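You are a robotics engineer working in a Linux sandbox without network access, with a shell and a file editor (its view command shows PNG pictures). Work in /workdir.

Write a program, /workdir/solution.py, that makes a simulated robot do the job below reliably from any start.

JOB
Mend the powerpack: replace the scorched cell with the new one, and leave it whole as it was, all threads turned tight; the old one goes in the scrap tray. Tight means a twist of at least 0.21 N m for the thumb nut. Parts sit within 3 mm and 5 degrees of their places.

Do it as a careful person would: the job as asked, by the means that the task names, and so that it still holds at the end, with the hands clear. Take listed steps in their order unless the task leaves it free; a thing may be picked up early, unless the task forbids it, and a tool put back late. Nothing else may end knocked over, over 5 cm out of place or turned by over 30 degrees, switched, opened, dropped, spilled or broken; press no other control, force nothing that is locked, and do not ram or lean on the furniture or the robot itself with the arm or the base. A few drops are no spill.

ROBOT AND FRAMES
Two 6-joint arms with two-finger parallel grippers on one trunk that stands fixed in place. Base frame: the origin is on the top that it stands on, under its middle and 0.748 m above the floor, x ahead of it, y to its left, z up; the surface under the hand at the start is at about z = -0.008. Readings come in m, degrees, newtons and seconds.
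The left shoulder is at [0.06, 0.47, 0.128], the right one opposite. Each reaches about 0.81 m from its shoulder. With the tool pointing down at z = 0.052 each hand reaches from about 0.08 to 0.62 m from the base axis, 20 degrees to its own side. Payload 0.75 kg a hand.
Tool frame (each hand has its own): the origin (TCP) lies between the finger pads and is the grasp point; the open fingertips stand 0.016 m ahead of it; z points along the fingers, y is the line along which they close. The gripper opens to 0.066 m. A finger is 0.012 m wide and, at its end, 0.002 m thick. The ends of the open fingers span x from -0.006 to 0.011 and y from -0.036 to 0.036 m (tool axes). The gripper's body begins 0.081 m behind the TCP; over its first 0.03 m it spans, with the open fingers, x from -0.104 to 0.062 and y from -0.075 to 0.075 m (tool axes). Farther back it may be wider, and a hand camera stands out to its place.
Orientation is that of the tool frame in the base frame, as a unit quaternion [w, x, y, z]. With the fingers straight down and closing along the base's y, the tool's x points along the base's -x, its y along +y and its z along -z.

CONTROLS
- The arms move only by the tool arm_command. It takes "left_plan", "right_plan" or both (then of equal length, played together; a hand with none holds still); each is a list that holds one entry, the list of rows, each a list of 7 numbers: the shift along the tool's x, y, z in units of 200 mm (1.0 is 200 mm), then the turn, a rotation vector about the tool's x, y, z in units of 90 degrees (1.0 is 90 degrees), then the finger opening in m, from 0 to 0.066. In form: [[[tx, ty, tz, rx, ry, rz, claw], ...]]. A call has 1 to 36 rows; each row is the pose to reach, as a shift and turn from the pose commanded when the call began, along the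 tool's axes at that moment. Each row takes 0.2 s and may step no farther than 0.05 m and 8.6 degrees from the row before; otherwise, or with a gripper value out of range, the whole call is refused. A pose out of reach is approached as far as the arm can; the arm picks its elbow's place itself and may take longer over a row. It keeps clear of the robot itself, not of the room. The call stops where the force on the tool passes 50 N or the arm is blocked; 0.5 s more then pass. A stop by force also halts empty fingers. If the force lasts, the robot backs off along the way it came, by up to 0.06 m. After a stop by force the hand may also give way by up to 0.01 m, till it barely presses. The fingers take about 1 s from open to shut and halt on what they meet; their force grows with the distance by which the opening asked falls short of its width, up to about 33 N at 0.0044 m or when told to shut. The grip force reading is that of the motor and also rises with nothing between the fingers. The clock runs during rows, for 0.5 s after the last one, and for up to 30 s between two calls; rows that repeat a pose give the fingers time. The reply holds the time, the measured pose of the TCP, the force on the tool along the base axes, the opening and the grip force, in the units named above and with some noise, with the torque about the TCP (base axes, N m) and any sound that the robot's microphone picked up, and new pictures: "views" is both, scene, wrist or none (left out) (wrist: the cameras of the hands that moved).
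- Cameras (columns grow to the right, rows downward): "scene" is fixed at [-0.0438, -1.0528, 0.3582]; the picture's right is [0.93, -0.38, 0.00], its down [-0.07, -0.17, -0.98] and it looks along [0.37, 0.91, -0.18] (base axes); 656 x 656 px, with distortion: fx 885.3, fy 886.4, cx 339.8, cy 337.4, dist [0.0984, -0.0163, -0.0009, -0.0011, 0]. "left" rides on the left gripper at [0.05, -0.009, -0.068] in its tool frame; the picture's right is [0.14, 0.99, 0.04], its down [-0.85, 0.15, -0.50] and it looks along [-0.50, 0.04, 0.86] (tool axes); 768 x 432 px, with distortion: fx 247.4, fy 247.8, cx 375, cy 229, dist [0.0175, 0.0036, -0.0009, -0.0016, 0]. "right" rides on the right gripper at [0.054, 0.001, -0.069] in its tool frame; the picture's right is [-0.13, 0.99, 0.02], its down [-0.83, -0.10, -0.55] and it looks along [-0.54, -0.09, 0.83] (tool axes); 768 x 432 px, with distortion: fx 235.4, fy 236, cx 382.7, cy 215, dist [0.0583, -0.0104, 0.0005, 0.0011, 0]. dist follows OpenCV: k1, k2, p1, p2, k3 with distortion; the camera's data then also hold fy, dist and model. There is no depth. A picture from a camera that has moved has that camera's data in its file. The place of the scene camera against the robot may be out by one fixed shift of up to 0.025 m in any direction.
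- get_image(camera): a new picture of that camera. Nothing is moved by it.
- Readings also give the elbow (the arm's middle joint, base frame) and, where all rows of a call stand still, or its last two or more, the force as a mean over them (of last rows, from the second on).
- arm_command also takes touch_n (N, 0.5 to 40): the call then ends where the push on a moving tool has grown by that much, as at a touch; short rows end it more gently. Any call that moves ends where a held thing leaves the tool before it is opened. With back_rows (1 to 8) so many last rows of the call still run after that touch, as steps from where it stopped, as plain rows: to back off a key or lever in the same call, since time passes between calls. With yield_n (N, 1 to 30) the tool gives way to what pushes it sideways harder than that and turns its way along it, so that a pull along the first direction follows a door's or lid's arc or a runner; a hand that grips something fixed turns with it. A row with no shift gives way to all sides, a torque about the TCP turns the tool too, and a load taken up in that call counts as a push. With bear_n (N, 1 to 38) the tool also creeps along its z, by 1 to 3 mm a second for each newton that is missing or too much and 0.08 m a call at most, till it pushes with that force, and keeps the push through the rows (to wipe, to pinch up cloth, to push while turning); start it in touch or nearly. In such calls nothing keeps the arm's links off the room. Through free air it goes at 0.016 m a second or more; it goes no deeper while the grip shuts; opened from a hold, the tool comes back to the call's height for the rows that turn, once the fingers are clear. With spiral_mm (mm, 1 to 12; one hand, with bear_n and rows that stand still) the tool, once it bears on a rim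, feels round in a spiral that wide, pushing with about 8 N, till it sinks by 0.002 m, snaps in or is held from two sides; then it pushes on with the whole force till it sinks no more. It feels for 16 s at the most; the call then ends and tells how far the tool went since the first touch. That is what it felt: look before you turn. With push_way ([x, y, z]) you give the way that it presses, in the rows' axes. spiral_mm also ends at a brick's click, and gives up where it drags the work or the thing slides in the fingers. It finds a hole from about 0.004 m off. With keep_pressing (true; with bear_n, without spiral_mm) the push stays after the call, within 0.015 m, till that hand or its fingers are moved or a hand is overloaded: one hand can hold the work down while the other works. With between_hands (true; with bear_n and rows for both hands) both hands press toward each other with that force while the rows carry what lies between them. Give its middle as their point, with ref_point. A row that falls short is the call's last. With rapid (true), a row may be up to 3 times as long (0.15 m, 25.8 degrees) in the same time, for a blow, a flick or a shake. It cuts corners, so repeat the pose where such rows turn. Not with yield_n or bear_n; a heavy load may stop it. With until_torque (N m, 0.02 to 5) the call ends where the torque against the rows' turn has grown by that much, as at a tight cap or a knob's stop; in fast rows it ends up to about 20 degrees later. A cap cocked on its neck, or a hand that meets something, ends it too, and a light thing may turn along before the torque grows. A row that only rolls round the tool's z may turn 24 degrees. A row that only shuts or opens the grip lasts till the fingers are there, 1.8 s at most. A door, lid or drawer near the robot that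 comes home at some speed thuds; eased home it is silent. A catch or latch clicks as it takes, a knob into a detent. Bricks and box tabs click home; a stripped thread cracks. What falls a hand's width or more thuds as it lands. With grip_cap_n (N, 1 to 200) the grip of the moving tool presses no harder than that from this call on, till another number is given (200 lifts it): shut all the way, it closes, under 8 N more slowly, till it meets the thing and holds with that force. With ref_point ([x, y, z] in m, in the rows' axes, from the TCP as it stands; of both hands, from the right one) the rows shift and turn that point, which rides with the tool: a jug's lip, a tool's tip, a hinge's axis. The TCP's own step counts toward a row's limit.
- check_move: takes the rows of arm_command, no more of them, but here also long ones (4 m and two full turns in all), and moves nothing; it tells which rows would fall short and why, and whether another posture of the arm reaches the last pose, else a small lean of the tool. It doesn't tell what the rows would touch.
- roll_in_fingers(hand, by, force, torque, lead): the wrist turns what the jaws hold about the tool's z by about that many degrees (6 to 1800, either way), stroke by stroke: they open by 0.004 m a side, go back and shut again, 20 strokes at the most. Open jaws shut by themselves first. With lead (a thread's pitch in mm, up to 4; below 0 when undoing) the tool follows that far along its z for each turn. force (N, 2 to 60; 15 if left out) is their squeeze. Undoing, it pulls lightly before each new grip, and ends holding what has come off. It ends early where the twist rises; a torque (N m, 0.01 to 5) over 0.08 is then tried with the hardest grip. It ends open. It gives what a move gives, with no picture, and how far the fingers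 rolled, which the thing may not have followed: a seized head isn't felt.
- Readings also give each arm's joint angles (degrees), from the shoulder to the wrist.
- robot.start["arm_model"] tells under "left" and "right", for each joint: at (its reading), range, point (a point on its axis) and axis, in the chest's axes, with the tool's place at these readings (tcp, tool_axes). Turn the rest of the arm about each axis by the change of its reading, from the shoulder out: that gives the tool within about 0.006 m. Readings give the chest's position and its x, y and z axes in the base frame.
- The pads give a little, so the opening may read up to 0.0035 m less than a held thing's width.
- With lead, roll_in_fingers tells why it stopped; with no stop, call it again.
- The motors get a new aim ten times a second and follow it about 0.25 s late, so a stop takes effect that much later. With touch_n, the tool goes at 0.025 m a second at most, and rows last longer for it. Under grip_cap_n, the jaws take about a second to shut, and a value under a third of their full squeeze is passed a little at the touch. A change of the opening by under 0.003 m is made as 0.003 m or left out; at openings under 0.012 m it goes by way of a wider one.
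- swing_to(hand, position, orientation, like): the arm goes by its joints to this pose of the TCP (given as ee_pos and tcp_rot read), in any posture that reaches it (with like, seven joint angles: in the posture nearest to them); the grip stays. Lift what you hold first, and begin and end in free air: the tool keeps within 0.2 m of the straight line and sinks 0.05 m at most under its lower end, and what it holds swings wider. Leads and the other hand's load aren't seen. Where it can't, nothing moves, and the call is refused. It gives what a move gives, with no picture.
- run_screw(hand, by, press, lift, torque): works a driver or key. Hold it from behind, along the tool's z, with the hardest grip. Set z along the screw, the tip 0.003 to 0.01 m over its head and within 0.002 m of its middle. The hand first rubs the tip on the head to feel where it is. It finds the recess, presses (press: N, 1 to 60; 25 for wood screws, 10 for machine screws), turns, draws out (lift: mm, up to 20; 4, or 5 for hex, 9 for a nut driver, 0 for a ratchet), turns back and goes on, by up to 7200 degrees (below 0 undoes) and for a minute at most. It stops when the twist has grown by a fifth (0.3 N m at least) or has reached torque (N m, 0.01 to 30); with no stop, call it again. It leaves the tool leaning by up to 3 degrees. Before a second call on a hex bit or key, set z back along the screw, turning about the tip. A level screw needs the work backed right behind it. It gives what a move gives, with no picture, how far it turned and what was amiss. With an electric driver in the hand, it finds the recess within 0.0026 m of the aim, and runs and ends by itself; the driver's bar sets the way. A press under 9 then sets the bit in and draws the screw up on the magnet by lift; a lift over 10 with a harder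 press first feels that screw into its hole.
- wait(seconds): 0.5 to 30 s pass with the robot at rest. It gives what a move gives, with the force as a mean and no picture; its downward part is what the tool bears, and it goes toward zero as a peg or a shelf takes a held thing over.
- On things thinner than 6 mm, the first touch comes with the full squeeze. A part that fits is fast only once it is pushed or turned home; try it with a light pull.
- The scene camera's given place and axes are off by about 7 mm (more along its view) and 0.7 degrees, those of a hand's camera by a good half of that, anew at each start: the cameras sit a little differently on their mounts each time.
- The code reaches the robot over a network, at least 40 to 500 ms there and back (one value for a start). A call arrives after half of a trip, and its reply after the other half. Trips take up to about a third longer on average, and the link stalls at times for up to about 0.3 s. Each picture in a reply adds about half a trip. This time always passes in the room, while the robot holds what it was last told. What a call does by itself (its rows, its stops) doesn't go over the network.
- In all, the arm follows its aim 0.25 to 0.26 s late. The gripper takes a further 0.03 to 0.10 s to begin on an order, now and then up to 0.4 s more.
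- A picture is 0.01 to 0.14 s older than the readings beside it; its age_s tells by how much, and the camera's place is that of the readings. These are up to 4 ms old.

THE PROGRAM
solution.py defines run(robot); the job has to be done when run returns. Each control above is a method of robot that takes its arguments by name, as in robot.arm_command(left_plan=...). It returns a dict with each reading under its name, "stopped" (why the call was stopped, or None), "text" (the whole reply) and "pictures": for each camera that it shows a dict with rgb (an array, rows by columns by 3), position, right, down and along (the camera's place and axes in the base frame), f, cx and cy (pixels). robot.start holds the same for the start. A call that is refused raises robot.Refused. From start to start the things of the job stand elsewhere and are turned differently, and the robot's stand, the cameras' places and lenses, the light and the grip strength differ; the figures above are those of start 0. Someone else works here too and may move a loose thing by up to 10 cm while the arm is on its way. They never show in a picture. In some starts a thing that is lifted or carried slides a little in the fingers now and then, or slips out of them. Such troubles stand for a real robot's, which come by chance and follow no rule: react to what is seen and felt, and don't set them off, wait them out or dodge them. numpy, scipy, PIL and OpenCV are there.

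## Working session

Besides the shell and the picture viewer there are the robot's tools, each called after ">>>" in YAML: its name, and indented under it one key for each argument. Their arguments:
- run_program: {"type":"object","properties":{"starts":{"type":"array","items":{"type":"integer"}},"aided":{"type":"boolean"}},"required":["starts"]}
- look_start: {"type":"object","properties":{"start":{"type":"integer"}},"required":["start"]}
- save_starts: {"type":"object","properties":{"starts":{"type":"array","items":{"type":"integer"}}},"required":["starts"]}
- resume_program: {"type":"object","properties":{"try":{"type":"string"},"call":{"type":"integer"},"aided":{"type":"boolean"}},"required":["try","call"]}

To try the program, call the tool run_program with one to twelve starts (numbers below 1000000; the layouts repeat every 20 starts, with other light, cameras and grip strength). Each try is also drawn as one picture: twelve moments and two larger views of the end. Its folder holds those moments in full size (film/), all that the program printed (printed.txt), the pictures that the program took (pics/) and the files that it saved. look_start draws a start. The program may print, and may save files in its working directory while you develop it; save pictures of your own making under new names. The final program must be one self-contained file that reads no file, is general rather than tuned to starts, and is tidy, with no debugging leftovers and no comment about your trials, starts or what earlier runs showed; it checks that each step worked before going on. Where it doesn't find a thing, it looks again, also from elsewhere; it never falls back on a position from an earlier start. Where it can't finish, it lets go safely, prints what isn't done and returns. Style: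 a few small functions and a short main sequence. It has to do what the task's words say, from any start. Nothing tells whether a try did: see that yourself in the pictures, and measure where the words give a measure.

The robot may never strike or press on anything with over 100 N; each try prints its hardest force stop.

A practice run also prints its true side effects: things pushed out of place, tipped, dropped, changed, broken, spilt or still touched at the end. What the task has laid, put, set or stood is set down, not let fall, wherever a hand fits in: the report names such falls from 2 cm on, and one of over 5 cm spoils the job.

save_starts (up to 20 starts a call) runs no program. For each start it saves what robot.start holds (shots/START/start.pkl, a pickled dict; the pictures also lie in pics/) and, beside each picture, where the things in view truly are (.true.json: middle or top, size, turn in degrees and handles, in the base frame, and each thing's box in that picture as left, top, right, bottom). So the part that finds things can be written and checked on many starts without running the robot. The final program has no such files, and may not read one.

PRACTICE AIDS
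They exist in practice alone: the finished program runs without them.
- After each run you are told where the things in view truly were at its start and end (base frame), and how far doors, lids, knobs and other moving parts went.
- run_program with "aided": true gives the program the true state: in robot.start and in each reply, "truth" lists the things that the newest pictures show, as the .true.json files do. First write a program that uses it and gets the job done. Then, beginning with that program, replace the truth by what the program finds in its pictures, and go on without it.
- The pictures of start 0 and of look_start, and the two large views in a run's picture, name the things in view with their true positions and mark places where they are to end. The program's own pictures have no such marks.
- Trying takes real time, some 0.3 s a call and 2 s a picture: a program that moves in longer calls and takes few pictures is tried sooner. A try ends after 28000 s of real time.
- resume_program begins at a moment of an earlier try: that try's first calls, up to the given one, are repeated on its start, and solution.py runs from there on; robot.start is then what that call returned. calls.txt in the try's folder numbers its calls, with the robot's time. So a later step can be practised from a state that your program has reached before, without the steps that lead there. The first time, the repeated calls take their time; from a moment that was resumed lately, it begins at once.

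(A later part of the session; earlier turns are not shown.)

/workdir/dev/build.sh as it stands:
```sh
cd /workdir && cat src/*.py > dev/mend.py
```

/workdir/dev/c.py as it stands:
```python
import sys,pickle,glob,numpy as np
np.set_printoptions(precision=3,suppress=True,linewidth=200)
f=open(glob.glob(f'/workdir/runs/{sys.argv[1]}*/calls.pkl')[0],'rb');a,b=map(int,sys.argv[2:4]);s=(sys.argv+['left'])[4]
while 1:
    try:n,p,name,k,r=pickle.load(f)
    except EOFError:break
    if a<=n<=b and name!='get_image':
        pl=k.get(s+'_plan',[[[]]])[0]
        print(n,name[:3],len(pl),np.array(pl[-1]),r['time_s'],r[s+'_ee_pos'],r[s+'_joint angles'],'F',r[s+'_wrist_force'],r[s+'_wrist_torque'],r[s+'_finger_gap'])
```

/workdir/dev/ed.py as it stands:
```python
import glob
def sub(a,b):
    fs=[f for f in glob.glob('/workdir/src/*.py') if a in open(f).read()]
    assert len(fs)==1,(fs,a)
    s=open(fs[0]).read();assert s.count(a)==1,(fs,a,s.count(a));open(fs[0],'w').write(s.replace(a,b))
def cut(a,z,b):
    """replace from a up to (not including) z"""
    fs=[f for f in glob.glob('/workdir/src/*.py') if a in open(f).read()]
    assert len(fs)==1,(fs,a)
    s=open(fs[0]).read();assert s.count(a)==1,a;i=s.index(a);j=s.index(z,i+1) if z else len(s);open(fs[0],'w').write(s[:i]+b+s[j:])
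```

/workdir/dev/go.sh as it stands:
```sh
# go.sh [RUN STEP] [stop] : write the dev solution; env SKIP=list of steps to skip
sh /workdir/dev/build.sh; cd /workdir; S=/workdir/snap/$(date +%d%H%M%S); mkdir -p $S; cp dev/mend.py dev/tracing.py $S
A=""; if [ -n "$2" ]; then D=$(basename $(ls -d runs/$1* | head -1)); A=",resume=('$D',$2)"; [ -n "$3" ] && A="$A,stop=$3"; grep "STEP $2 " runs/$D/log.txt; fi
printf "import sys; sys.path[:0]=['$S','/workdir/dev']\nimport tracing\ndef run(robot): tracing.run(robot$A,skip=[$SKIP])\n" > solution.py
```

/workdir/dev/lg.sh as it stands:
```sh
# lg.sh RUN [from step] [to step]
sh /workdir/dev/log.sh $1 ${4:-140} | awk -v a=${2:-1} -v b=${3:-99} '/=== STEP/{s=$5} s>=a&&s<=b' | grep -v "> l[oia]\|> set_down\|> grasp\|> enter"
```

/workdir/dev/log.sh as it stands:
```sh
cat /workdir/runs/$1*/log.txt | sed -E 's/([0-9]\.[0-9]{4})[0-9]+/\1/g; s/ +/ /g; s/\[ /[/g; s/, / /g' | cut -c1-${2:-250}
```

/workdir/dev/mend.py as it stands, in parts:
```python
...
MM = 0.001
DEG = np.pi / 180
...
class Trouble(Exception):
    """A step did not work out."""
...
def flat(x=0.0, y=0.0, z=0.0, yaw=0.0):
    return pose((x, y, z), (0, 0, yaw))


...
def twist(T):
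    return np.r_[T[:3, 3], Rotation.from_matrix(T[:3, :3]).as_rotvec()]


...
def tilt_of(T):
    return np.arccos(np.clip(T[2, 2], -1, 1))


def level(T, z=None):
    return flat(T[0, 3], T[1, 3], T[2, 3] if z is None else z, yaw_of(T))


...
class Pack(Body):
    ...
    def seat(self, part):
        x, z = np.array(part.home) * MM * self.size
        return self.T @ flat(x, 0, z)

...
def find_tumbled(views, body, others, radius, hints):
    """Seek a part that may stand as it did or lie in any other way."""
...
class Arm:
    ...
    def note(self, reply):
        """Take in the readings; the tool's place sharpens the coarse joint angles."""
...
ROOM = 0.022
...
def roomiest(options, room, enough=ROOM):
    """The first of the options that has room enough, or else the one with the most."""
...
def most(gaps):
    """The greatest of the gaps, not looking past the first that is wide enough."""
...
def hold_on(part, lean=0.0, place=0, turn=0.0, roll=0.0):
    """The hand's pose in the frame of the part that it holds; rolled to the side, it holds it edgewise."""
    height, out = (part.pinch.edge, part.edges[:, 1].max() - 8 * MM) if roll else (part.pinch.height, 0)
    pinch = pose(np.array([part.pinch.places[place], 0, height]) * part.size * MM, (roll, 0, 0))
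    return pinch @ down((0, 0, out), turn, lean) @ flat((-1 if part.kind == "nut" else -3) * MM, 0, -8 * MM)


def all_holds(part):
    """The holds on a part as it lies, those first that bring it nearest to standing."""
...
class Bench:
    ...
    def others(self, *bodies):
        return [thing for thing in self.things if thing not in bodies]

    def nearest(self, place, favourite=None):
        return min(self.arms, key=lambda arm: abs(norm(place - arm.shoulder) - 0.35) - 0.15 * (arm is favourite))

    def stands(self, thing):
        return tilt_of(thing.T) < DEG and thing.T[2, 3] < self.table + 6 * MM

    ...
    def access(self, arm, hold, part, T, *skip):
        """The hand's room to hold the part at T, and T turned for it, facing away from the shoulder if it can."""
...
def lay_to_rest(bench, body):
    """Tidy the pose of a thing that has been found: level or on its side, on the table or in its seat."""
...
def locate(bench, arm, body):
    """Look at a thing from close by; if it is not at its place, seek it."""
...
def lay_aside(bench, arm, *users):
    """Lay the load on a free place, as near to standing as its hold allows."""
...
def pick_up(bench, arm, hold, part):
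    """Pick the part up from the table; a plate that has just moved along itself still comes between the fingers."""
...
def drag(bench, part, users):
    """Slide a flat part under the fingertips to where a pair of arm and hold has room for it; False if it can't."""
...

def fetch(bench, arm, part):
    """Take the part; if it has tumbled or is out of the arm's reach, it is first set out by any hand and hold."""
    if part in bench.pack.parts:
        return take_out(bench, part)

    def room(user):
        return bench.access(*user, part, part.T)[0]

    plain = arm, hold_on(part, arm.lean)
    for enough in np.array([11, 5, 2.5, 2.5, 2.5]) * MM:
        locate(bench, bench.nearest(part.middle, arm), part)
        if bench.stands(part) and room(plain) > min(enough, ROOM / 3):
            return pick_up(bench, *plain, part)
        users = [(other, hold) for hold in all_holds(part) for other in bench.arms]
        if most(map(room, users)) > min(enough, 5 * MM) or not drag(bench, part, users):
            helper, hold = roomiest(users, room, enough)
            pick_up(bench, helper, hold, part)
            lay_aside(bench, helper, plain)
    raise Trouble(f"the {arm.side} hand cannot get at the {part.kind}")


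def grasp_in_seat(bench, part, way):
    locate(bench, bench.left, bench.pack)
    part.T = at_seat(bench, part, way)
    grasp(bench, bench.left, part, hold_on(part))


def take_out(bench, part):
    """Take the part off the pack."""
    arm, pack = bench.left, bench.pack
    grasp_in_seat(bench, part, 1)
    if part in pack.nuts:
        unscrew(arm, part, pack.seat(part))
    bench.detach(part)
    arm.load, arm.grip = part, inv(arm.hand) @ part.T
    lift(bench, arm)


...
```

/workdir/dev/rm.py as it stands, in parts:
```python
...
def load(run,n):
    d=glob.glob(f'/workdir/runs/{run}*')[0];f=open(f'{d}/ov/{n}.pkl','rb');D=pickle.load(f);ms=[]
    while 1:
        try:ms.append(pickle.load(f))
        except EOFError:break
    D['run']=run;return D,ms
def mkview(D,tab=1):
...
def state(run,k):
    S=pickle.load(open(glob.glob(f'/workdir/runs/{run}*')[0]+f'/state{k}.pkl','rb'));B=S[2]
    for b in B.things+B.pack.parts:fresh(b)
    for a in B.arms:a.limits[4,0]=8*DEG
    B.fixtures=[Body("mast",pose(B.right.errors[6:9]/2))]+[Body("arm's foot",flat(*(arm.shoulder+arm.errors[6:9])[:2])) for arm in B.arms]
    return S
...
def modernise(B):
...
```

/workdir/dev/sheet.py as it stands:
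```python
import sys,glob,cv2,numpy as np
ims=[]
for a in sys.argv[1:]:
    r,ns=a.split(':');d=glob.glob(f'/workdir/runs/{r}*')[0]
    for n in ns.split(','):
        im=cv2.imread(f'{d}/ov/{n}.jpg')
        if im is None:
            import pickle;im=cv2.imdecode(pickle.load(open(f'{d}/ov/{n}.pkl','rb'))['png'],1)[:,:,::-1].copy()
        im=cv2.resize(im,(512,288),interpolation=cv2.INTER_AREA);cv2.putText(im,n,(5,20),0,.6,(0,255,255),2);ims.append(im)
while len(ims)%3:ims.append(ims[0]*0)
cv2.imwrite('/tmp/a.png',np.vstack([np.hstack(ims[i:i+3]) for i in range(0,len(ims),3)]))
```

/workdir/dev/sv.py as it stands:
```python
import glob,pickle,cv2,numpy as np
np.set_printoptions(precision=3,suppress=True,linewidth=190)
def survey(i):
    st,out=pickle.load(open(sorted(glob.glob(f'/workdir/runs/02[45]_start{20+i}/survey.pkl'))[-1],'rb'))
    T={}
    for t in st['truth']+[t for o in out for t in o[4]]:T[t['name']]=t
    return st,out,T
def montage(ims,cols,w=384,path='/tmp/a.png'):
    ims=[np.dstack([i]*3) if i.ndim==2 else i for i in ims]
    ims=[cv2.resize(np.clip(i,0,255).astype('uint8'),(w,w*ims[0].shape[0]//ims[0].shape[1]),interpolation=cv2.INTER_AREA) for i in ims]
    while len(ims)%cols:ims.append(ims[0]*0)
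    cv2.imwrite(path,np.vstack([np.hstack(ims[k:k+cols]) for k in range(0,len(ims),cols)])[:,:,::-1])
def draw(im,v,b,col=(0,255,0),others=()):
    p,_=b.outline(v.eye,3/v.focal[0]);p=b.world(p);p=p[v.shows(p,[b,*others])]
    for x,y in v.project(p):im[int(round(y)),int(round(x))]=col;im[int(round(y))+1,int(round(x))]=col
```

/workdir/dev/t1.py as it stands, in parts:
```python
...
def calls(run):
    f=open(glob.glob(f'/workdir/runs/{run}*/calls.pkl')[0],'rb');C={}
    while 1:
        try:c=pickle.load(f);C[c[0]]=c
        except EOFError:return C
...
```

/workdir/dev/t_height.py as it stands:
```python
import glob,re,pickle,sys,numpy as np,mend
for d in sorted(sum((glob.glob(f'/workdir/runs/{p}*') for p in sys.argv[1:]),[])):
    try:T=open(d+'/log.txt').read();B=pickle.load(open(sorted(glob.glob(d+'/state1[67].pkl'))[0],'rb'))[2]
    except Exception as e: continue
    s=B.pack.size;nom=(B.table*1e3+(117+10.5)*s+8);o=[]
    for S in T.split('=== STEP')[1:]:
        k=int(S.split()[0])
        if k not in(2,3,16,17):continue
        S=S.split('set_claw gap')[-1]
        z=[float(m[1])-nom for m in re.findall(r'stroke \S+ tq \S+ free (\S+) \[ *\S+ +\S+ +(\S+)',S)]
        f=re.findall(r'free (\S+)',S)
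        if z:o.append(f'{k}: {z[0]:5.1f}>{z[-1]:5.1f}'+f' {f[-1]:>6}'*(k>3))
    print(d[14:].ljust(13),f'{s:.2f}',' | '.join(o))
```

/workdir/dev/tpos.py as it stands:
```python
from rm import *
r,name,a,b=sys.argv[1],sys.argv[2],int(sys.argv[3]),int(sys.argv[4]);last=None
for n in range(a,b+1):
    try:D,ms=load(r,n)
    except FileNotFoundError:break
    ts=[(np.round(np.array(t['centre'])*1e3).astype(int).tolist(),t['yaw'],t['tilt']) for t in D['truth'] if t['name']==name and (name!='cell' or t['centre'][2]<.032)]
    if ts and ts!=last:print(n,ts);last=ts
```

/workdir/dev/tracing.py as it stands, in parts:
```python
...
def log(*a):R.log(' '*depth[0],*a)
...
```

>>> run_program:
  starts: [193,182,183,185,188,194,195,198]
  aided: true

```text
start 193: the program ran to its end; ended at 2067 s after 746 calls; force stops 0; side effects: none; picture: runs/070_start193/film.png
truly, at the start (base frame, m): powerpack base middle [0.128, 0.121, 0.053], turned -102.0 degrees; cell middle [0.145, -0.073, 0.022], turned 95.0 degrees; pack hood middle [0.128, 0.121, 0.048], turned -102.0 degrees; carrying handle middle [0.128, 0.121, 0.111], turned -102.0 degrees; thumb nut middle [0.145, 0.203, 0.11], turned -102.0 degrees; thumb nut middle [0.111, 0.04, 0.11], turned -102.0 degrees; pack scrap top [0.412, -0.201, -0.005], turned -74.0 degrees; leaflet middle [0.456, 0.143, 0.123], turned -94.0 degrees; scrap tray middle [0.412, -0.201, 0.006], turned -74.0 degrees
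truly, at the end (base frame, m): powerpack base middle [0.135, 0.125, 0.053], turned -97.0 degrees; pack hood middle [0.134, 0.126, 0.048], turned -97.0 degrees; carrying handle middle [0.134, 0.126, 0.111], turned -97.0 degrees; thumb nut middle [0.145, 0.208, 0.11], turned 151.0 degrees; thumb nut middle [0.125, 0.042, 0.11], turned 135.0 degrees; scorched cell middle [0.42, -0.199, 0.026], turned -150.0 degrees; pack scrap top [0.412, -0.201, -0.005], turned -74.0 degrees; scrap tray middle [0.412, -0.201, 0.006], turned -74.0 degrees; leaflet middle [0.456, 0.143, 0.123], turned -94.0 degrees; mug middle [0.042, -0.241, 0.039], turned -113.0 degrees

start 182: the program ran to its end; ended at 1901 s after 704 calls; force stops 0; side effects: none; picture: runs/070_start182/film.png
truly, at the start (base frame, m): powerpack base middle [0.257, 0.17, 0.059], turned -61.0 degrees; cell middle [0.174, 0.049, 0.026], turned -28.0 degrees; pack hood middle [0.257, 0.17, 0.054], turned -61.0 degrees; carrying handle middle [0.257, 0.17, 0.121], turned -61.0 degrees; thumb nut middle [0.214, 0.249, 0.122], turned 93.0 degrees; thumb nut middle [0.301, 0.092, 0.121], turned -61.0 degrees; pack scrap top [0.386, -0.036, -0.003], turned -27.0 degrees
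truly, at the end (base frame, m): powerpack base middle [0.257, 0.17, 0.059], turned -61.0 degrees; pack hood middle [0.257, 0.171, 0.054], turned -61.0 degrees; carrying handle middle [0.257, 0.17, 0.121], turned -61.0 degrees; thumb nut middle [0.214, 0.249, 0.121], turned 115.0 degrees; thumb nut middle [0.3, 0.092, 0.121], turned -113.0 degrees; scorched cell middle [0.386, -0.035, 0.03], turned 54.0 degrees; pack scrap top [0.386, -0.036, -0.003], turned -27.0 degrees; mug middle [0.039, -0.244, 0.041], turned -134.0 degrees
put on nut: the nut has moved

start 183: the program ran to its end; ended at 1998 s after 689 calls; force stops 0; side effects: none; picture: runs/070_start183/film.png
truly, at the start (base frame, m): powerpack base middle [0.294, 0.137, 0.058], turned -103.0 degrees; cell middle [0.22, -0.336, 0.024], turned 164.0 degrees; pack hood middle [0.294, 0.137, 0.052], turned -103.0 degrees; carrying handle middle [0.294, 0.137, 0.121], turned -103.0 degrees; thumb nut middle [0.314, 0.226, 0.121], turned -103.0 degrees; thumb nut middle [0.273, 0.048, 0.121], turned -126.0 degrees; pack scrap top [0.322, -0.155, -0.006], turned 146.0 degrees; scrap tray middle [0.322, -0.155, 0.005], turned 146.0 degrees; leaflet middle [0.521, 0.004, 0.123], turned -84.0 degrees
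truly, at the end (base frame, m): powerpack base middle [0.292, 0.136, 0.058], turned -103.0 degrees; pack hood middle [0.292, 0.135, 0.052], turned -103.0 degrees; carrying handle middle [0.292, 0.136, 0.121], turned -103.0 degrees; thumb nut middle [0.313, 0.225, 0.121], turned 48.0 degrees; thumb nut middle [0.271, 0.047, 0.121], turned 27.0 degrees; scorched cell middle [0.325, -0.153, 0.028], turned 158.0 degrees; pack scrap top [0.322, -0.155, -0.006], turned 146.0 degrees; scrap tray middle [0.322, -0.155, 0.005], turned 146.0 degrees

start 185: the program ran to its end; ended at 2044 s after 703 calls; force stops 0; side effects: none; picture: runs/070_start185/film.png
truly, at the start (base frame, m): powerpack base middle [0.187, 0.163, 0.063], turned -20.0 degrees; cell middle [0.219, -0.055, 0.03], turned 176.0 degrees; pack hood middle [0.187, 0.163, 0.058], turned -20.0 degrees; carrying handle middle [0.187, 0.163, 0.127], turned -20.0 degrees; thumb nut middle [0.102, 0.195, 0.126], turned -20.0 degrees; thumb nut middle [0.273, 0.131, 0.128], turned -80.0 degrees; pack scrap top [0.33, -0.115, 0.0], turned 12.0 degrees
truly, at the end (base frame, m): powerpack base middle [0.186, 0.163, 0.063], turned -20.0 degrees; pack hood middle [0.186, 0.163, 0.058], turned -20.0 degrees; carrying handle middle [0.186, 0.162, 0.127], turned -20.0 degrees; thumb nut middle [0.101, 0.195, 0.126], turned -106.0 degrees; thumb nut middle [0.272, 0.131, 0.126], turned -175.0 degrees; scorched cell middle [0.327, -0.111, 0.034], turned -8.0 degrees; pack scrap top [0.33, -0.115, 0.0], turned 12.0 degrees

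start 188: the program ran to its end; ended at 2531 s after 671 calls; force stops 0; side effects: none; picture: runs/070_start188/film.png
truly, at the start (base frame, m): powerpack base middle [0.308, 0.099, 0.063], turned -65.0 degrees; cell middle [0.202, -0.23, 0.028], turned 117.0 degrees; pack hood middle [0.308, 0.099, 0.057], turned -65.0 degrees; carrying handle middle [0.308, 0.099, 0.128], turned -65.0 degrees; thumb nut middle [0.269, 0.184, 0.128], turned -139.0 degrees; thumb nut middle [0.348, 0.013, 0.129], turned -85.0 degrees; pack scrap top [0.141, 0.039, -0.003], turned 92.0 degrees; leaflet middle [0.506, 0.027, 0.118], turned -92.0 degrees; scrap tray middle [0.141, 0.039, 0.008], turned 92.0 degrees
truly, at the end (base frame, m): powerpack base middle [0.272, 0.1, 0.063], turned -78.0 degrees; cell middle [0.258, 0.166, 0.039], turned -110.0 degrees; cell middle [0.264, 0.139, 0.039], turned -78.0 degrees; cell middle [0.269, 0.113, 0.039], turned -78.0 degrees; cell middle [0.275, 0.087, 0.039], turned -78.0 degrees; cell middle [0.28, 0.061, 0.039], turned -78.0 degrees; cell middle [0.286, 0.035, 0.039], turned -78.0 degrees; contact bar middle [0.271, 0.101, 0.078], turned -78.0 degrees; spacer pad middle [0.272, 0.101, 0.122], turned -78.0 degrees; charging board middle [0.397, 0.287, 0.0], turned 0.0 degrees; pack hood middle [0.418, 0.416, 0.046], turned 0.0 degrees; carrying handle middle [0.359, 0.526, 0.012], turned 30.0 degrees; scorched cell middle [0.14, 0.035, 0.032], turned 92.0 degrees; pack scrap top [0.141, 0.039, -0.003], turned 92.0 degrees; leaflet middle [0.506, 0.027, 0.118], turned -92.0 degrees; scrap tray middle [0.141, 0.039, 0.008], turned 92.0 degrees
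put on pad: stopped in row 9 (left hand): the held thing left the tool; the commanded pose is now the measured one
put on pad: the pack is not to be seen
put on pad: the pack is not to be seen
put on pad: the pack is not to be seen
put on pad: the pack is not to be seen
put on pad: the pack is not to be seen
dev abort

start 194: the program ran to its end; ended at 1584 s after 617 calls; force stops 0; side effects: none; picture: runs/070_start194/film.png
truly, at the start (base frame, m): powerpack base middle [0.397, 0.13, 0.06], turned -124.0 degrees; cell middle [0.109, 0.007, 0.028], turned -130.0 degrees; pack hood middle [0.397, 0.13, 0.055], turned -124.0 degrees; carrying handle middle [0.397, 0.13, 0.121], turned -124.0 degrees; thumb nut middle [0.446, 0.202, 0.121], turned 27.0 degrees; thumb nut middle [0.349, 0.057, 0.12], turned -124.0 degrees; pack scrap top [0.427, -0.186, 0.0], turned -88.0 degrees; scrap tray middle [0.427, -0.186, 0.01], turned -88.0 degrees; leaflet middle [0.616, -0.078, 0.125], turned -85.0 degrees; mug middle [0.041, -0.177, 0.044], turned -148.0 degrees
truly, at the end (base frame, m): powerpack base middle [0.394, 0.132, 0.06], turned -125.0 degrees; pack hood middle [0.393, 0.133, 0.055], turned -125.0 degrees; carrying handle middle [0.394, 0.133, 0.121], turned -125.0 degrees; thumb nut middle [0.444, 0.204, 0.12], turned 71.0 degrees; thumb nut middle [0.344, 0.061, 0.12], turned -83.0 degrees; scorched cell middle [0.433, -0.184, 0.032], turned -101.0 degrees; pack scrap top [0.427, -0.186, 0.0], turned -88.0 degrees; scrap tray middle [0.427, -0.186, 0.01], turned -88.0 degrees

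start 195: the program ran to its end; ended at 1858 s after 710 calls; force stops 0; side effects: none; picture: runs/070_start195/film.png
truly, at the start (base frame, m): powerpack base middle [0.297, 0.04, 0.059], turned -110.0 degrees; cell middle [0.099, -0.273, 0.028], turned -74.0 degrees; pack hood middle [0.297, 0.04, 0.053], turned -110.0 degrees; carrying handle middle [0.297, 0.04, 0.117], turned -110.0 degrees; thumb nut middle [0.325, 0.12, 0.119], turned -79.0 degrees; thumb nut middle [0.268, -0.04, 0.118], turned 139.0 degrees; pack scrap top [0.156, 0.11, 0.0], turned -100.0 degrees; leaflet middle [0.53, 0.097, 0.134], turned -89.0 degrees; scrap tray middle [0.156, 0.11, 0.01], turned -100.0 degrees
truly, at the end (base frame, m): powerpack base middle [0.297, 0.04, 0.059], turned -110.0 degrees; pack hood middle [0.298, 0.04, 0.053], turned -110.0 degrees; carrying handle middle [0.297, 0.04, 0.117], turned -110.0 degrees; thumb nut middle [0.326, 0.12, 0.117], turned -110.0 degrees; thumb nut middle [0.269, -0.039, 0.117], turned 135.0 degrees; scorched cell middle [0.16, 0.114, 0.031], turned -81.0 degrees; pack scrap top [0.156, 0.11, 0.0], turned -100.0 degrees
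put on nut: the fingers have slid along the nut

start 198: the program ran to its end; ended at 1576 s after 619 calls; force stops 0; side effects: none; picture: runs/070_start198/film.png
truly, at the start (base frame, m): powerpack base middle [0.243, 0.078, 0.062], turned -30.0 degrees; cell middle [0.146, -0.199, 0.03], turned 156.0 degrees; pack hood middle [0.243, 0.078, 0.057], turned -30.0 degrees; carrying handle middle [0.243, 0.078, 0.122], turned -30.0 degrees; thumb nut middle [0.168, 0.121, 0.122], turned -158.0 degrees; thumb nut middle [0.319, 0.035, 0.122], turned -30.0 degrees; pack scrap top [0.422, -0.133, 0.002], turned -58.0 degrees; scrap tray middle [0.422, -0.133, 0.012], turned -58.0 degrees; leaflet middle [0.591, 0.076, 0.134], turned -87.0 degrees; mug middle [0.024, -0.163, 0.046], turned -138.0 degrees
truly, at the end (base frame, m): powerpack base middle [0.24, 0.079, 0.062], turned -31.0 degrees; pack hood middle [0.239, 0.079, 0.057], turned -31.0 degrees; carrying handle middle [0.239, 0.08, 0.122], turned -31.0 degrees; thumb nut middle [0.165, 0.124, 0.122], turned 72.0 degrees; thumb nut middle [0.314, 0.034, 0.122], turned 176.0 degrees; scorched cell middle [0.425, -0.13, 0.034], turned -119.0 degrees; pack scrap top [0.422, -0.133, 0.002], turned -58.0 degrees
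```

```bash
cd /workdir; python dev/sum.py 070; sh dev/lg.sh 070_start188 12 13 170 | head -70; cd dev; python t_height.py 070
```

```text
## 070_start182
[66 p30] 2 take_off nut t203 tq 0.07
[105 p34] 3 take_off nut t347 tq 0.03
[237 p58] 9 scrap_old_cell t753 x-1.8..3.2 z5.4..8.0 p-25.5..-0.0
[290 p71] 10 fit_new_cell t903 x1.0..1.7 z5.1..5.8 p-0.3..0.1
[403 p98] 14 put_on hood t1191 pecks3 wig0
[463 p114] 16 put_on nut t1335 tq 0.03 0.22 0.37 0.48 free-1058 max0.1 [470 p117] the nut has moved
[578 p125] 17 put_on nut t1599 tq 0.06 0.16 0.3 0.44 free-1065 max0.12
[687 p133] 18 put_pack_back t1844 LOW{'pack': 0.61}
[704 p136]  END t1901 cpu264
## 070_start183
[79 p32] 2 take_off nut t248 tq 0.06
[116 p36] 3 take_off nut t391 tq 0.04
[155 p40] 4 take_off handle t540 x2.8..2.9 z4.1..4.1 p0.3..0.3
[248 p60] 9 scrap_old_cell t822 LOW{'old cell': 0.4} x2.7..3.6 z4.0..6.3 p-24.3..0.7
[296 p73] 10 fit_new_cell t965 LOW{'cell': 0.38}
[484 p118] 16 put_on nut t1484 tq 0.07 0.1 0.24 0.39 free-817 max0.1
[577 p126] 17 put_on nut t1706 tq 0.09 0.07 0.25 0.41 free-817 max0.1
[689 p137]  END t1998 cpu279
## 070_start185
[67 p30] 2 take_off nut t219 tq 0.05
[106 p34] 3 take_off nut t371 tq 0.09
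[245 p58] 9 scrap_old_cell t829 LOW{'old cell': 0.52}
[303 p71] 10 fit_new_cell t1006 x2.0..2.5 z4.8..5.3 p-3.1..-0.4
[465 p112] 16 put_on nut t1436 tq 0.09 0.14 0.25 0.45 free-1073 max0.12
[576 p120] 17 put_on nut t1701 tq 0.05 0.04 0.26 0.41 free-1072 max0.08 seek1
[703 p133]  END t2044 cpu274
## 070_start188
[78 p32] 2 take_off nut t249 tq 0.08
[116 p36] 3 take_off nut t394 tq 0.04
[175 p44] 5 take_off hood t604 x2.8..2.8 z11.1..11.1 p0.2..0.2
[208 p52] 7 take_off pad t706 x3.0..3.0 z12.5..12.6 p2.1..2.3
[244 p60] 9 scrap_old_cell t822 LOW{'old cell': 0.49, 'tray': 0.47} seek1
[359 p90] 12 put_on pad t1167 LOW{'pack': 0.0, 'pad': 0.0} [386 p96] stopped in row 9 (left hand): the held thing left the tool; the commanded pose is now the measured one [448 p121] the pack is not to be seen [502 p145] the pack is not to be seen [559 p169] the pack is not to be seen [615 p193] the pack is not to be seen [671 p217] the pack is not to be seen seek5
[671 p217]  END t2531 cpu557
## 070_start193
[66 p30] 2 take_off nut t199 tq 0.08 x-0.4..-0.1 z9.8..17.2 p-5.3..0.5
[104 p34] 3 take_off nut t338 tq 0.07
[241 p58] 9 scrap_old_cell t767 LOW{'pack': 0.61, 'old cell': 0.49, 'tray': 0.52} seek1
[334 p81] 11 put_on bar t1037 seek1
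[371 p92] 12 put_on pad t1151 pecks2 wig0
[439 p107] 14 put_on hood t1326 pecks8 wig0
[555 p128] 16 put_on nut t1613 tq 0.09 0.18 0.25 0.37 free-734 max0.14
[651 p136] 17 put_on nut t1835 tq 0.06 0.12 0.27 0.41 free-740 max0.09
[746 p145]  END t2067 cpu286
## 070_start194
[66 p30] 2 take_off nut t192 tq 0.07
[104 p34] 3 take_off nut t324 LOW{'nut': 0.54} tq 0.1 x1.6..2.1 z10.4..11.1 p0.2..0.3
[233 p58] 9 scrap_old_cell t690 LOW{'old cell': 0.4}
[280 p71] 10 fit_new_cell t804 x2.5..2.9 z4.9..5.6 p0.2..0.6
[360 p91] 13 put_on board t998 pecks4 wig0
[454 p115] 16 put_on nut t1207 tq 0.14 0.3 0.26 0.46 free-579 max0.12
[532 p123] 17 put_on nut t1379 tq 0.03 0.22 0.32 0.39 free-579 max0.13
[617 p132]  END t1584 cpu232
## 070_start195
[79 p32] 2 take_off nut t231 tq 0.04
[117 p36] 3 take_off nut t367 tq 0.04
[256 p60] 9 scrap_old_cell t793 LOW{'old cell': 0.46, 'tray': 0.52}
[290 p69] 10 fit_new_cell t878 x2.7..4.4 z4.8..7.1 p-23.4..0.2
[467 p114] 16 put_on nut t1315 tq 0.08 0.12 0.25 0.43 free-1001 max0.11
[574 p122] 17 put_on nut t1542 tq 0.08 0.28 0.33 0.58 free-1017 max0.08 [677 p130] the fingers have slid along the nut
[710 p135]  END t1858 cpu281
## 070_start198
[67 p30] 2 take_off nut t193 tq 0.09
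[104 p34] 3 take_off nut t324 LOW{'nut': 0.49} tq 0.12 x-0.9..-0.6 z11.3..11.8 p0.2..0.4
[229 p58] 9 scrap_old_cell t670 LOW{'old cell': 0.48} x0.1..2.7 z5.7..11.4 p-23.8..0.3
[429 p109] 15 put_on handle t1132 pecks5 wig0
[471 p120] 16 put_on nut t1219 tq 0.0 0.12 0.24 0.37 free-406 max0.08
[543 p128] 17 put_on nut t1386 tq 0.02 0.04 0.2 0.42 free-407 max0.1
[619 p137]  END t1576 cpu260
[359 p90] === STEP 12 put_on pad t1167 cpu218
[362 p91] match pack 0.97 c1.00 d [-0. -0. 0. -0. 0. 0.] err[4.3 3.1 1.4] tilt0 
[364 p92] match pad 0.98 c1.00 d [0. 0. 0. 0. 0. -0.] err[4.1 -0.2 2.1] tilt0 
[366 p93] match pad 0.98 c1.00 d [0. -0. 0. -0. 0. 0.] err[3.9 -0. 2.1] tilt0 
[373 p93] settle [1.1 1. -0. 0.6 0.2 -0.4]
[375 p93] dip [1.4 -0.2 0.2 0.2 0. -0.2] lag0.01
[376 p93] set_claw gap 0.0372
[377 p94] match pad 0.97 c1.00 d [-0.3 -0.2 0. -0.1 0.1 -0.1] err[3.6 -0.2 2.2] tilt0 
[377 p94] match pad 0.94 c1.00 d [0.3 -0. -0. 0. 0.1 0. ] err[3.8 -0.2 2.1] tilt0 
[379 p95] match pad 0.96 c1.00 d [-0. 0. -0. -0.1 0. 0.3] err[3.8 0.1 2.7] tilt9 
[379 p95] check_load x4.0 z8.2 pitch0.1
[381 p96] match pad 0.97 c1.00 d [-0. 0.1 0. -0.1 0.1 0.3] err[5.1 2.7 2.9] tilt0 
[381 p96] check_load x4.0 z8.2 pitch-0.0
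[385 p96] arm_command STOP stopped in row 9 (left hand): the held thing left the tool; the commanded pose is now the measured one
[386 p96] TROUBLE in settle stopped in row 9 (left hand): the held thing left the tool; the commanded pose is now the measured one
[386 p96] SAID put on pad: stopped in row 9 (left hand): the held thing left the tool; the commanded pose is now the measured one
[390 p97] match pack 0.00 c0.63 d [0. -0. 0. 0. 0. -0.] err[-107.5 -85.3 -2.7] tilt0 
[390 p97] > seek pack t1245
[396 p100] match pad 0.00 c0.04 d [-0. 0. 0. 0. 0. 0.] err[4.6 15.2 -104.5] tilt12 mytilt1
[396 p100] match pack 0.00 c0.63 d [-0. 0. -0. -0. -0. 0.] err[2. 4.5 2.1] tilt0 mytilt1
[403 p103] match pack 0.00 c0.48 d [-0. 0. 0. 0. -0. 0.] err[3.8 3.9 0.8] tilt0 mytilt1
[410 p106] match pack 0.00 c0.67 d [0. 0. 0. 0. 0. -0.] err[4.6 2.7 0.9] tilt0 mytilt0
[418 p109] match pack 0.00 c0.14 d [-0. 0. 0. 0. -0. 0.] err[5.9 3.6 -2.5] tilt0 mytilt1
[427 p112] match pack 0.00 c0.79 d [-0. 0. 0. 0. 0. 0.] err[5.5 3.4 -0.7] tilt0 mytilt0
[434 p115] match pack 0.00 c0.70 d [-0. 0. 0. -0. 0. -0.] err[4.4 3.2 0.9] tilt0 mytilt0
[441 p118] match pack 0.00 c0.62 d [-0. 0. 0. -0. -0. -0.] err[4. 3.5 0.4] tilt0 mytilt0
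[448 p121] match pack 0.00 c0.75 d [-0. 0. 0. -0. 0. -0.] err[4.2 3.4 0.5] tilt0 mytilt0
[448 p121] TROUBLE in seek the pack is not to be seen
[448 p121] SAID put on pad: the pack is not to be seen
[448 p121] > seek pack t1505
[455 p124] match pad 0.00 c0.00 d [0. 0. 0. -0. -0. -0.] err[0.5 45.8 -106.7] tilt10 mytilt2
[455 p124] match pack 0.00 c0.67 d [0. -0. 0. 0. 0. 0.] err[4.2 2.9 1.6] tilt0 mytilt0
[462 p127] match pack 0.00 c0.50 d [0. 0. 0. 0. 0. 0.] err[4.4 3.3 0.5] tilt0 mytilt0
[469 p130] match pack 0.00 c0.50 d [-0. 0. -0. -0. -0. 0.] err[4.2 3.2 1.2] tilt0 mytilt0
[476 p133] match pack 0.00 c0.94 d [-0. -0. 0. -0. 0. -0.] err[4.5 3.8 0.2] tilt0 mytilt1
[482 p136] match pack 0.00 c0.00 d [0. 0. 0. 0. -0. 0.] err[4.2 2.7 -0. ] tilt0 mytilt1
[489 p139] match pack 0.00 c0.76 d [0. 0. 0. -0. 0. -0.] err[4.9 2.5 0.7] tilt0 mytilt0
[495 p142] match pack 0.00 c0.00 d [0. 0. -0. 0. 0. 0.] err[4.4 3.2 1.1] tilt0 mytilt0
[502 p145] match pack 0.00 c0.10 d [-0. -0. 0. -0. -0. 0.] err[4.1 2.9 0.1] tilt0 mytilt0
[502 p145] TROUBLE in seek the pack is not to be seen
[502 p145] SAID put on pad: the pack is not to be seen
[502 p145] > seek pack t1753
[509 p148] match pad 0.00 c0.03 d [0. 0. 0. -0. -0. 0.] err[0.4 42.1 -110.8] tilt9 mytilt0
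[509 p148] match pack 0.00 c0.67 d [0. 0. -0. 0. 0. -0.] err[4.3 2.9 1.2] tilt0 mytilt0
[516 p151] match pack 0.00 c0.79 d [-0. 0. 0. 0. 0. 0.] err[4.8 2.7 0.8] tilt0 mytilt0
[523 p154] match pack 0.00 c0.64 d [0. 0. 0. 0. 0. -0.] err[4.5 3. 0.8] tilt0 mytilt0
[530 p157] match pack 0.00 c0.50 d [-0. 0. 0. 0. -0. -0.] err[4.5 2.8 1.3] tilt0 mytilt0
[537 p160] match pack 0.00 c0.19 d [0. 0. 0. -0. -0. -0.] err[5.5 3. -1.3] tilt0 mytilt0
[545 p163] match pack 0.00 c0.43 d [-0. 0. 0. 0. -0. -0.] err[4.3 3.1 1.2] tilt0 mytilt0
[552 p166] match pack 0.00 c0.74 d [0. 0. 0. 0. -0. -0.] err[4.9 2.5 0.8] tilt0 mytilt0
[559 p169] match pack 0.00 c0.47 d [0. 0. 0. 0. -0. -0.] err[4.6 2.9 0.9] tilt0 mytilt0
[559 p169] TROUBLE in seek the pack is not to be seen
[559 p169] SAID put on pad: the pack is not to be seen
[559 p169] > seek pack t2023
[566 p172] match pad 0.00 c0.00 d [0. 0. -0. 0. -0. 0.] err[25.3 -8.1 -109.7] tilt9 mytilt1
[566 p172] match pack 0.00 c0.70 d [-0. -0. 0. -0. -0. -0.] err[4.5 2.7 1.1] tilt0 mytilt0
[573 p175] match pack 0.00 c0.00 d [-0. 0. 0. 0. -0. -0.] err[5.1 2.8 2.1] tilt0 mytilt0
[580 p178] match pack 0.00 c0.00 d [0. 0. -0. -0. -0. -0.] err[5.1 3.3 1.8] tilt0 mytilt0
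[587 p181] match pack 0.00 c0.50 d [0. 0. 0. 0. 0. -0.] err[4.4 2.9 0.6] tilt0 mytilt0
[594 p184] match pack 0.00 c0.91 d [0. 0. 0. -0. 0. -0.] err[5.2 3.4 0.1] tilt0 mytilt0
[601 p187] match pack 0.00 c0.00 d [0. 0. 0. 0. -0. -0.] err[4.8 2.9 0.9] tilt0 mytilt0
[608 p190] match pack 0.00 c0.27 d [0. 0. 0. 0. -0. 0.] err[4.5 2.9 0.8] tilt0 mytilt0
[615 p193] match pack 0.00 c0.50 d [0. 0. 0. 0. -0. -0.] err[4.8 3. 1.4] tilt0 mytilt0
[615 p193] TROUBLE in seek the pack is not to be seen
[615 p193] SAID put on pad: the pack is not to be seen
[615 p193] > seek pack t2277
[622 p196] match pad 0.00 c0.00 d [0. 0. 0. -0. -0. -0.] err[7.4 15.9 -108.2] tilt10 mytilt2
[622 p196] match pack 0.00 c0.69 d [0. 0. 0. -0. -0. 0.] err[4.4 2.6 1.1] tilt0 mytilt0
[629 p199] match pack 0.00 c0.63 d [-0. 0. 0. 0. -0. 0.] err[4.6 2.8 1. ] tilt0 mytilt0
[636 p202] match pack 0.00 c0.81 d [-0. 0. 0. -0. -0. 0.] err[6.6 3.3 -1.8] tilt0 mytilt0
070_start182  1.02 2:   3.5>  8.6 | 3:   2.5>  7.7 | 16:   2.1>  0.4  -1058 | 17:   1.9>  0.3  -1065
070_start183  1.04 2:   2.4>  9.1 | 3:   2.2>  8.2 | 16:   1.6> -0.4   -817 | 17:   0.3> -0.1   -817
070_start185  1.04 2:   2.7>  7.4 | 3:   1.5>  7.1 | 16:   0.3> -1.3  -1073 | 17:   2.5>  0.5  -1072
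070_start193  0.95 2:   2.8>  7.8 | 3:   1.5>  6.9 | 16:   2.4>  1.7   -734 | 17:   2.3>  0.8   -740
070_start194  0.99 2:   2.2>  8.6 | 3:   3.3>  8.3 | 16:   2.9>  1.8   -579 | 17:   1.8>  1.5   -579
070_start195  0.97 2:   2.1>  7.7 | 3:   2.0>  7.7 | 16:   1.6> -0.2  -1001 | 17:   2.5>  2.5  -1017
070_start198  0.99 2:   3.2>  8.3 | 3:   3.0>  8.5 | 16:   2.2>  1.1   -406 | 17:   0.4>  1.7   -407
```

```bash
cd /workdir/dev; python sheet.py 070_start188:96,97,98,99,100,102; python tpos.py 070_start188 "spacer pad" 96 100; python c.py 070_start188 381 388
```

```text
96 [([267, 100, 166], -80.0, 0)]
97 [([266, 102, 123], -81.0, 12)]
100 [([271, 101, 122], -78.0, 12)]
382 arm 4 [ 0.011 -0.005  0.013 -0.011 -0.038 -0.001  0.   ] 1229.1 [0.2663, 0.099, 0.1654] [60.2, 12.9, 0.0, 85.2, 1.5, 81.2, -17.5] F [7.1, -12.9, 2.6] [0.25, 0.07, -0.05] 0.0372
383 arm 10 [-0.011 -0.002  0.022  0.003  0.013  0.002  0.   ] 1232.0 [0.2656, 0.1003, 0.1653] [60.2, 12.9, 0.0, 85.2, 1.6, 81.7, -17.5] F [-5.0, 7.1, -5.4] [-0.03, -0.07, 0.01] 0.0372
384 arm 10 [-0.001  0.     0.    -0.    -0.    -0.     0.   ] 1234.9 [0.2665, 0.099, 0.1668] [60.2, 12.9, 0.0, 84.9, 1.5, 81.5, -17.4] F [2.0, -2.9, 2.1] [0.24, 0.04, -0.04] 0.0372
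385 arm 10 [ 0.005 -0.002 -0.     0.001  0.003  0.     0.   ] 1237.9 [0.2663, 0.0995, 0.1668] [60.2, 12.9, 0.0, 84.9, 1.5, 81.7, -17.4] F [0.5, 1.0, -1.8] [-0.16, -0.06, 0.03] 0.0
386 swi 1 [] 1239.0 [0.2664, 0.0994, 0.1657] [60.2, 13.0, 0.0, 84.9, 1.4, 81.7, -17.4] F [-0.1, 0.2, 3.2] [0.0, 0.02, 0.02] 0.0
387 arm 3 [-0.005 -0.001 -0.05  -0.004 -0.015  0.     0.054] 1241.1 [0.2664, 0.0992, 0.1657] [60.2, 13.0, 0.0, 84.9, 1.5, 81.6, -17.4] F [2.1, -3.0, 0.5] [0.24, 0.11, -0.01] 0.0542
388 arm 8 [ 0.165  0.003 -0.254  0.002  0.003 -0.001  0.054] 1243.6 [0.2611, 0.1297, 0.2139] [58.7, 7.2, 0.0, 83.7, 1.5, 89.6, -18.7] F [7.0, -12.5, 2.8] [0.02, -0.06, -0.05] 0.0542
```

View /tmp/a.png

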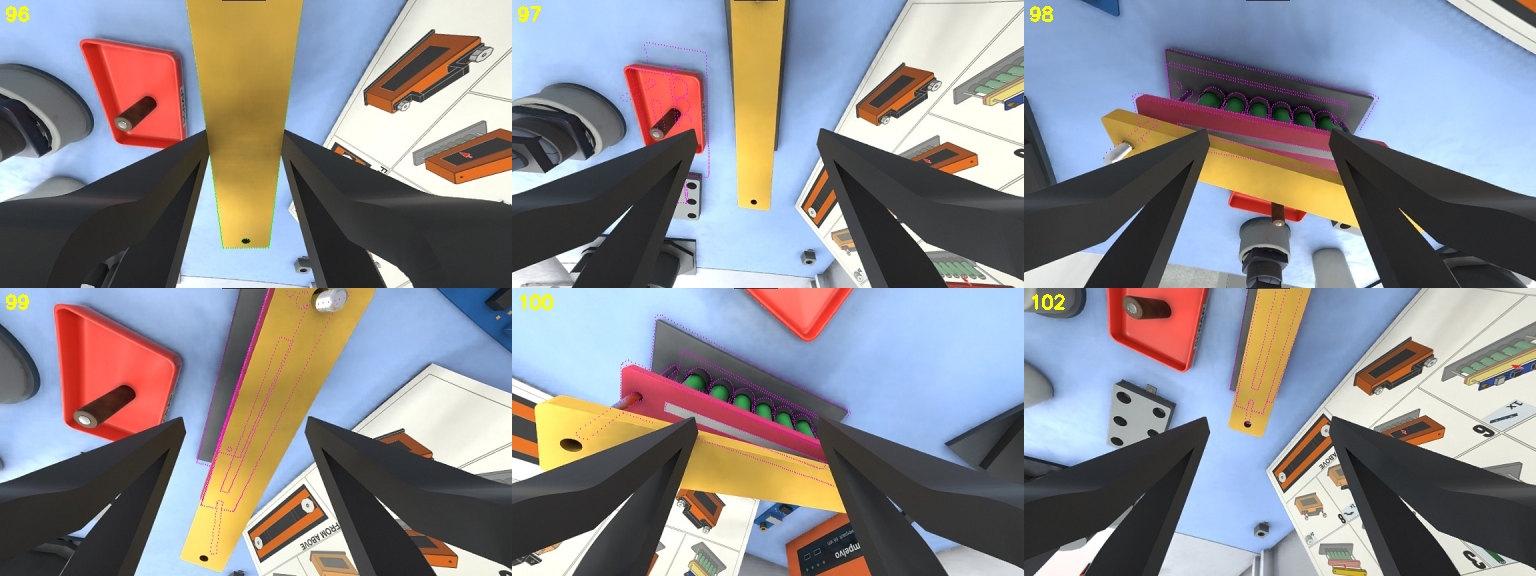

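```bash
cd /workdir/dev; cat > t_hang.py <<'E'
from rm import *
import time
run='070_start188'
n,p,B=state(run,12);modernise(B);pad=B.pack.layers[1]
D,ms=load(run,96);T=ms[0][0].T
for trial in range(3):
    vs=[mkview(load(run,k)[0]) for k in (98,99,100)]
    pad.T=level(T,B.table);t=time.time()
    hints=[B.pack.seat(pad)@flat(z=z) for z in (0,7*MM)]
    s=find_tumbled(vs,pad,B.others(pad),0.15,hints)
    print(round(s,2),pad.middle*1e3,np.degrees(twist(pad.T)[3:]),tilt_of(pad.T)/DEG,time.time()-t)
lay_to_rest(B,pad)
users=[(a,h) for h in all_holds(pad) for a in B.arms]
print([round(B.access(*u,pad,pad.T)[0]*1e3) for u in users])
E
python t_hang.py; grep -n "STEP 12" ../runs/070_start188/log.txt; sed -n 380,392p ../runs/070_start188/calls.txt | cut -c1-150
```

```text
0.55 [271.1 103.7 125.6] [  1.  -13.1 -80. ] 12.123775873532711 18.688355207443237
0.55 [271.1 103.8 125.6] [  1.  -13.1 -80. ] 12.13451603764727 18.488693952560425
0.55 [271.1 103.7 125.6] [  1.  -13.1 -80. ] 12.123695683817774 18.074790239334106
[36, 0, 36, 0, 21, 0, 0, 23, 36, 30, 35, 0, 11, 0, 0, 18, 0, 35, 25, 0, 0, 0, 0, 0, 41, 0, 0, 0, 39, 0, 0, 40, 41, 41, 33, 0, 22, 0, 0, 28, 0, 28, 5, 0, 0, 0, 0, 0, 31, 0, 31, 0, 20, 0, 0, 0, 31, 0, 20, 0, 0, 0, 0, 29, 19, 19, 0, 0, 0, 0, 0, 0, 17, 2, 0, 0, 16, 0, 0, 19, 20, 20, 15, 0, 0, 0, 0, 16, 0, 17, 0, 0, 0, 0, 0, 0, 9, 0, 7, 0, 1, 0, 0, 0, 12, 0, 0, 0, 0, 0, 0, 12, 11, 11, 0, 0, 0, 0, 0, 0]
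275:[359 p90]  === STEP 12 put_on pad t1167 cpu218
380 1226.7 s arm_command
381 1227.1 s get_image
382 1229.1 s arm_command
383 1232.0 s arm_command
384 1234.9 s arm_command
385 1237.9 s arm_command
386 1239.0 s swing_to
387 1241.1 s arm_command
388 1243.6 s arm_command
389 1245.3 s arm_command
390 1245.8 s get_image
391 1256.5 s arm_command
392 1256.9 s get_image
```

```bash
cd /workdir/dev; python - <<'E'
from ed import *
cut("def fetch(bench, arm, part):","def grasp_in_seat(",'''def set_out(bench, arm, part):
    """Have the part stand in the arm's reach; if it has tumbled or is too far off, any hand and hold will do for it."""
    def room(user):
        return bench.access(*user, part, part.T)[0]

    plain = arm, hold_on(part, arm.lean)
    for enough in np.array([11, 5, 2.5, 2.5, 2.5]) * MM:
        locate(bench, bench.nearest(part.middle, arm), part)
        if bench.stands(part) and room(plain) > min(enough, ROOM / 3):
            return
        users = [(other, hold) for hold in all_holds(part) for other in bench.arms]
        if most(map(room, users)) > min(enough, 5 * MM) or not drag(bench, part, users):
            helper, hold = roomiest(users, room, enough)
            pick_up(bench, helper, hold, part)
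            lay_aside(bench, helper, plain)
    raise Trouble(f"the {arm.side} hand cannot get at the {part.kind}")


def fetch(bench, arm, part):
    if part in bench.pack.parts:
        return take_out(bench, part)
    set_out(bench, arm, part)
    pick_up(bench, arm, hold_on(part, arm.lean), part)


''')
sub("""    arm, pack = bench.left, bench.pack
    locate(bench, arm, pack)
    fetch(bench, arm, part)
""","""    arm, pack = bench.left, bench.pack
    if part.astray or not bench.stands(part):  # it may lie on the pack and hide it
        set_out(bench, arm, part)
    locate(bench, arm, pack)
    fetch(bench, arm, part)
""")
E
sh build.sh; awk 'length>120' mend.py; cat > mkfake.py <<'E'
from rm import *
run='070_start188';n,p,B=state(run,12);pad=B.pack.layers[1];a=B.left
f=open(f'/workdir/runs/{run}/calls.pkl','rb');Rs={}
while 1:
    try:n,p,name,k,r=pickle.load(f);Rs[n]=r
    except EOFError:break
D,ms=load(run,96);pad.T=ms[0][0].T@flat(z=-5*MM);a.grip=inv(D['hand'])@pad.T
a.note(Rs[385]);a.aim=a.q;a.note(Rs[386]);a.load=pad;a.claw=0;a.span=0.038
os.makedirs('/workdir/runs/fake188',exist_ok=True);pickle.dump((386,96,B),open('/workdir/runs/fake188/state12.pkl','wb'));open('/workdir/runs/fake188/log.txt','w')
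E
python mkfake.py; cd ..; sh dev/go.sh fake188 12 14; cat solution.py
```

```text
import sys; sys.path[:0]=['/workdir/snap/05093244','/workdir/dev']
import tracing
def run(robot): tracing.run(robot,resume=('fake188',12),stop=14,skip=[])
```

>>> resume_program:
  try: "070_start188"
  call: 386
  aided: true

```text
start 188: the program ran to its end; ended at 1356 s after 36 calls; force stops 6, the hardest at 82 N; side effects: pack contact is still touched; pack pad is still touched; picture: runs/071_start188/film.png
truly, at the start (base frame, m): powerpack base middle [0.308, 0.099, 0.063], turned -65.0 degrees; cell middle [0.202, -0.23, 0.028], turned 117.0 degrees; pack hood middle [0.308, 0.099, 0.057], turned -65.0 degrees; carrying handle middle [0.308, 0.099, 0.128], turned -65.0 degrees; thumb nut middle [0.269, 0.184, 0.128], turned -139.0 degrees; thumb nut middle [0.348, 0.013, 0.129], turned -85.0 degrees; pack scrap top [0.141, 0.039, -0.003], turned 92.0 degrees; leaflet middle [0.506, 0.027, 0.118], turned -92.0 degrees; scrap tray middle [0.141, 0.039, 0.008], turned 92.0 degrees
truly, at the end (base frame, m): powerpack base middle [0.08, 0.191, 0.063], turned 7.0 degrees; cell middle [0.014, 0.183, 0.039], turned -25.0 degrees; cell middle [0.041, 0.186, 0.039], turned 7.0 degrees; cell middle [0.067, 0.189, 0.039], turned 7.0 degrees; cell middle [0.094, 0.192, 0.039], turned 6.0 degrees; cell middle [0.147, 0.199, 0.039], turned 6.0 degrees; contact bar middle [0.081, 0.191, 0.081], turned 7.0 degrees; spacer pad middle [0.152, 0.2, 0.127], turned 43.0 degrees; charging board middle [0.397, 0.287, 0.0], turned 0.0 degrees; pack hood middle [0.418, 0.416, 0.046], turned 0.0 degrees; carrying handle middle [0.359, 0.526, 0.012], turned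 30.0 degrees; scorched cell middle [0.14, 0.034, 0.032], turned 92.0 degrees; pack scrap top [0.141, 0.038, -0.003], turned 92.0 degrees; scrap tray middle [0.141, 0.038, 0.008], turned 92.0 degrees; leaflet middle [0.506, 0.027, 0.118], turned -92.0 degrees; mug middle [-0.046, -0.174, 0.041], turned -179.0 degrees
put on pad: stopped in row 22 (left hand): the force on the tool passed its limit at 74 N (the readings are from after the stop); the commanded pose is now the measured one
put on pad: stopped in row 7 (left hand): the force on the tool passed its limit at 62 N (the readings are from after the stop); the commanded pose is now the measured one
put on pad: stopped in row 7 (left hand): the force on the tool passed its limit at 60 N (the readings are from after the stop); the commanded pose is now the measured one
put on pad: stopped in row 7 (left hand): the force on the tool passed its limit at 62 N (the readings are from after the stop); the commanded pose is now the measured one
put on pad: stopped in row 7 (left hand): the force on the tool passed its limit at 60 N (the readings are from after the stop); the commanded pose is now the measured one
put on pad: stopped in row 18 (left hand): the force on the tool passed its limit at 82 N (the readings are from after the stop); the commanded pose is now the measured one
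dev abort
```

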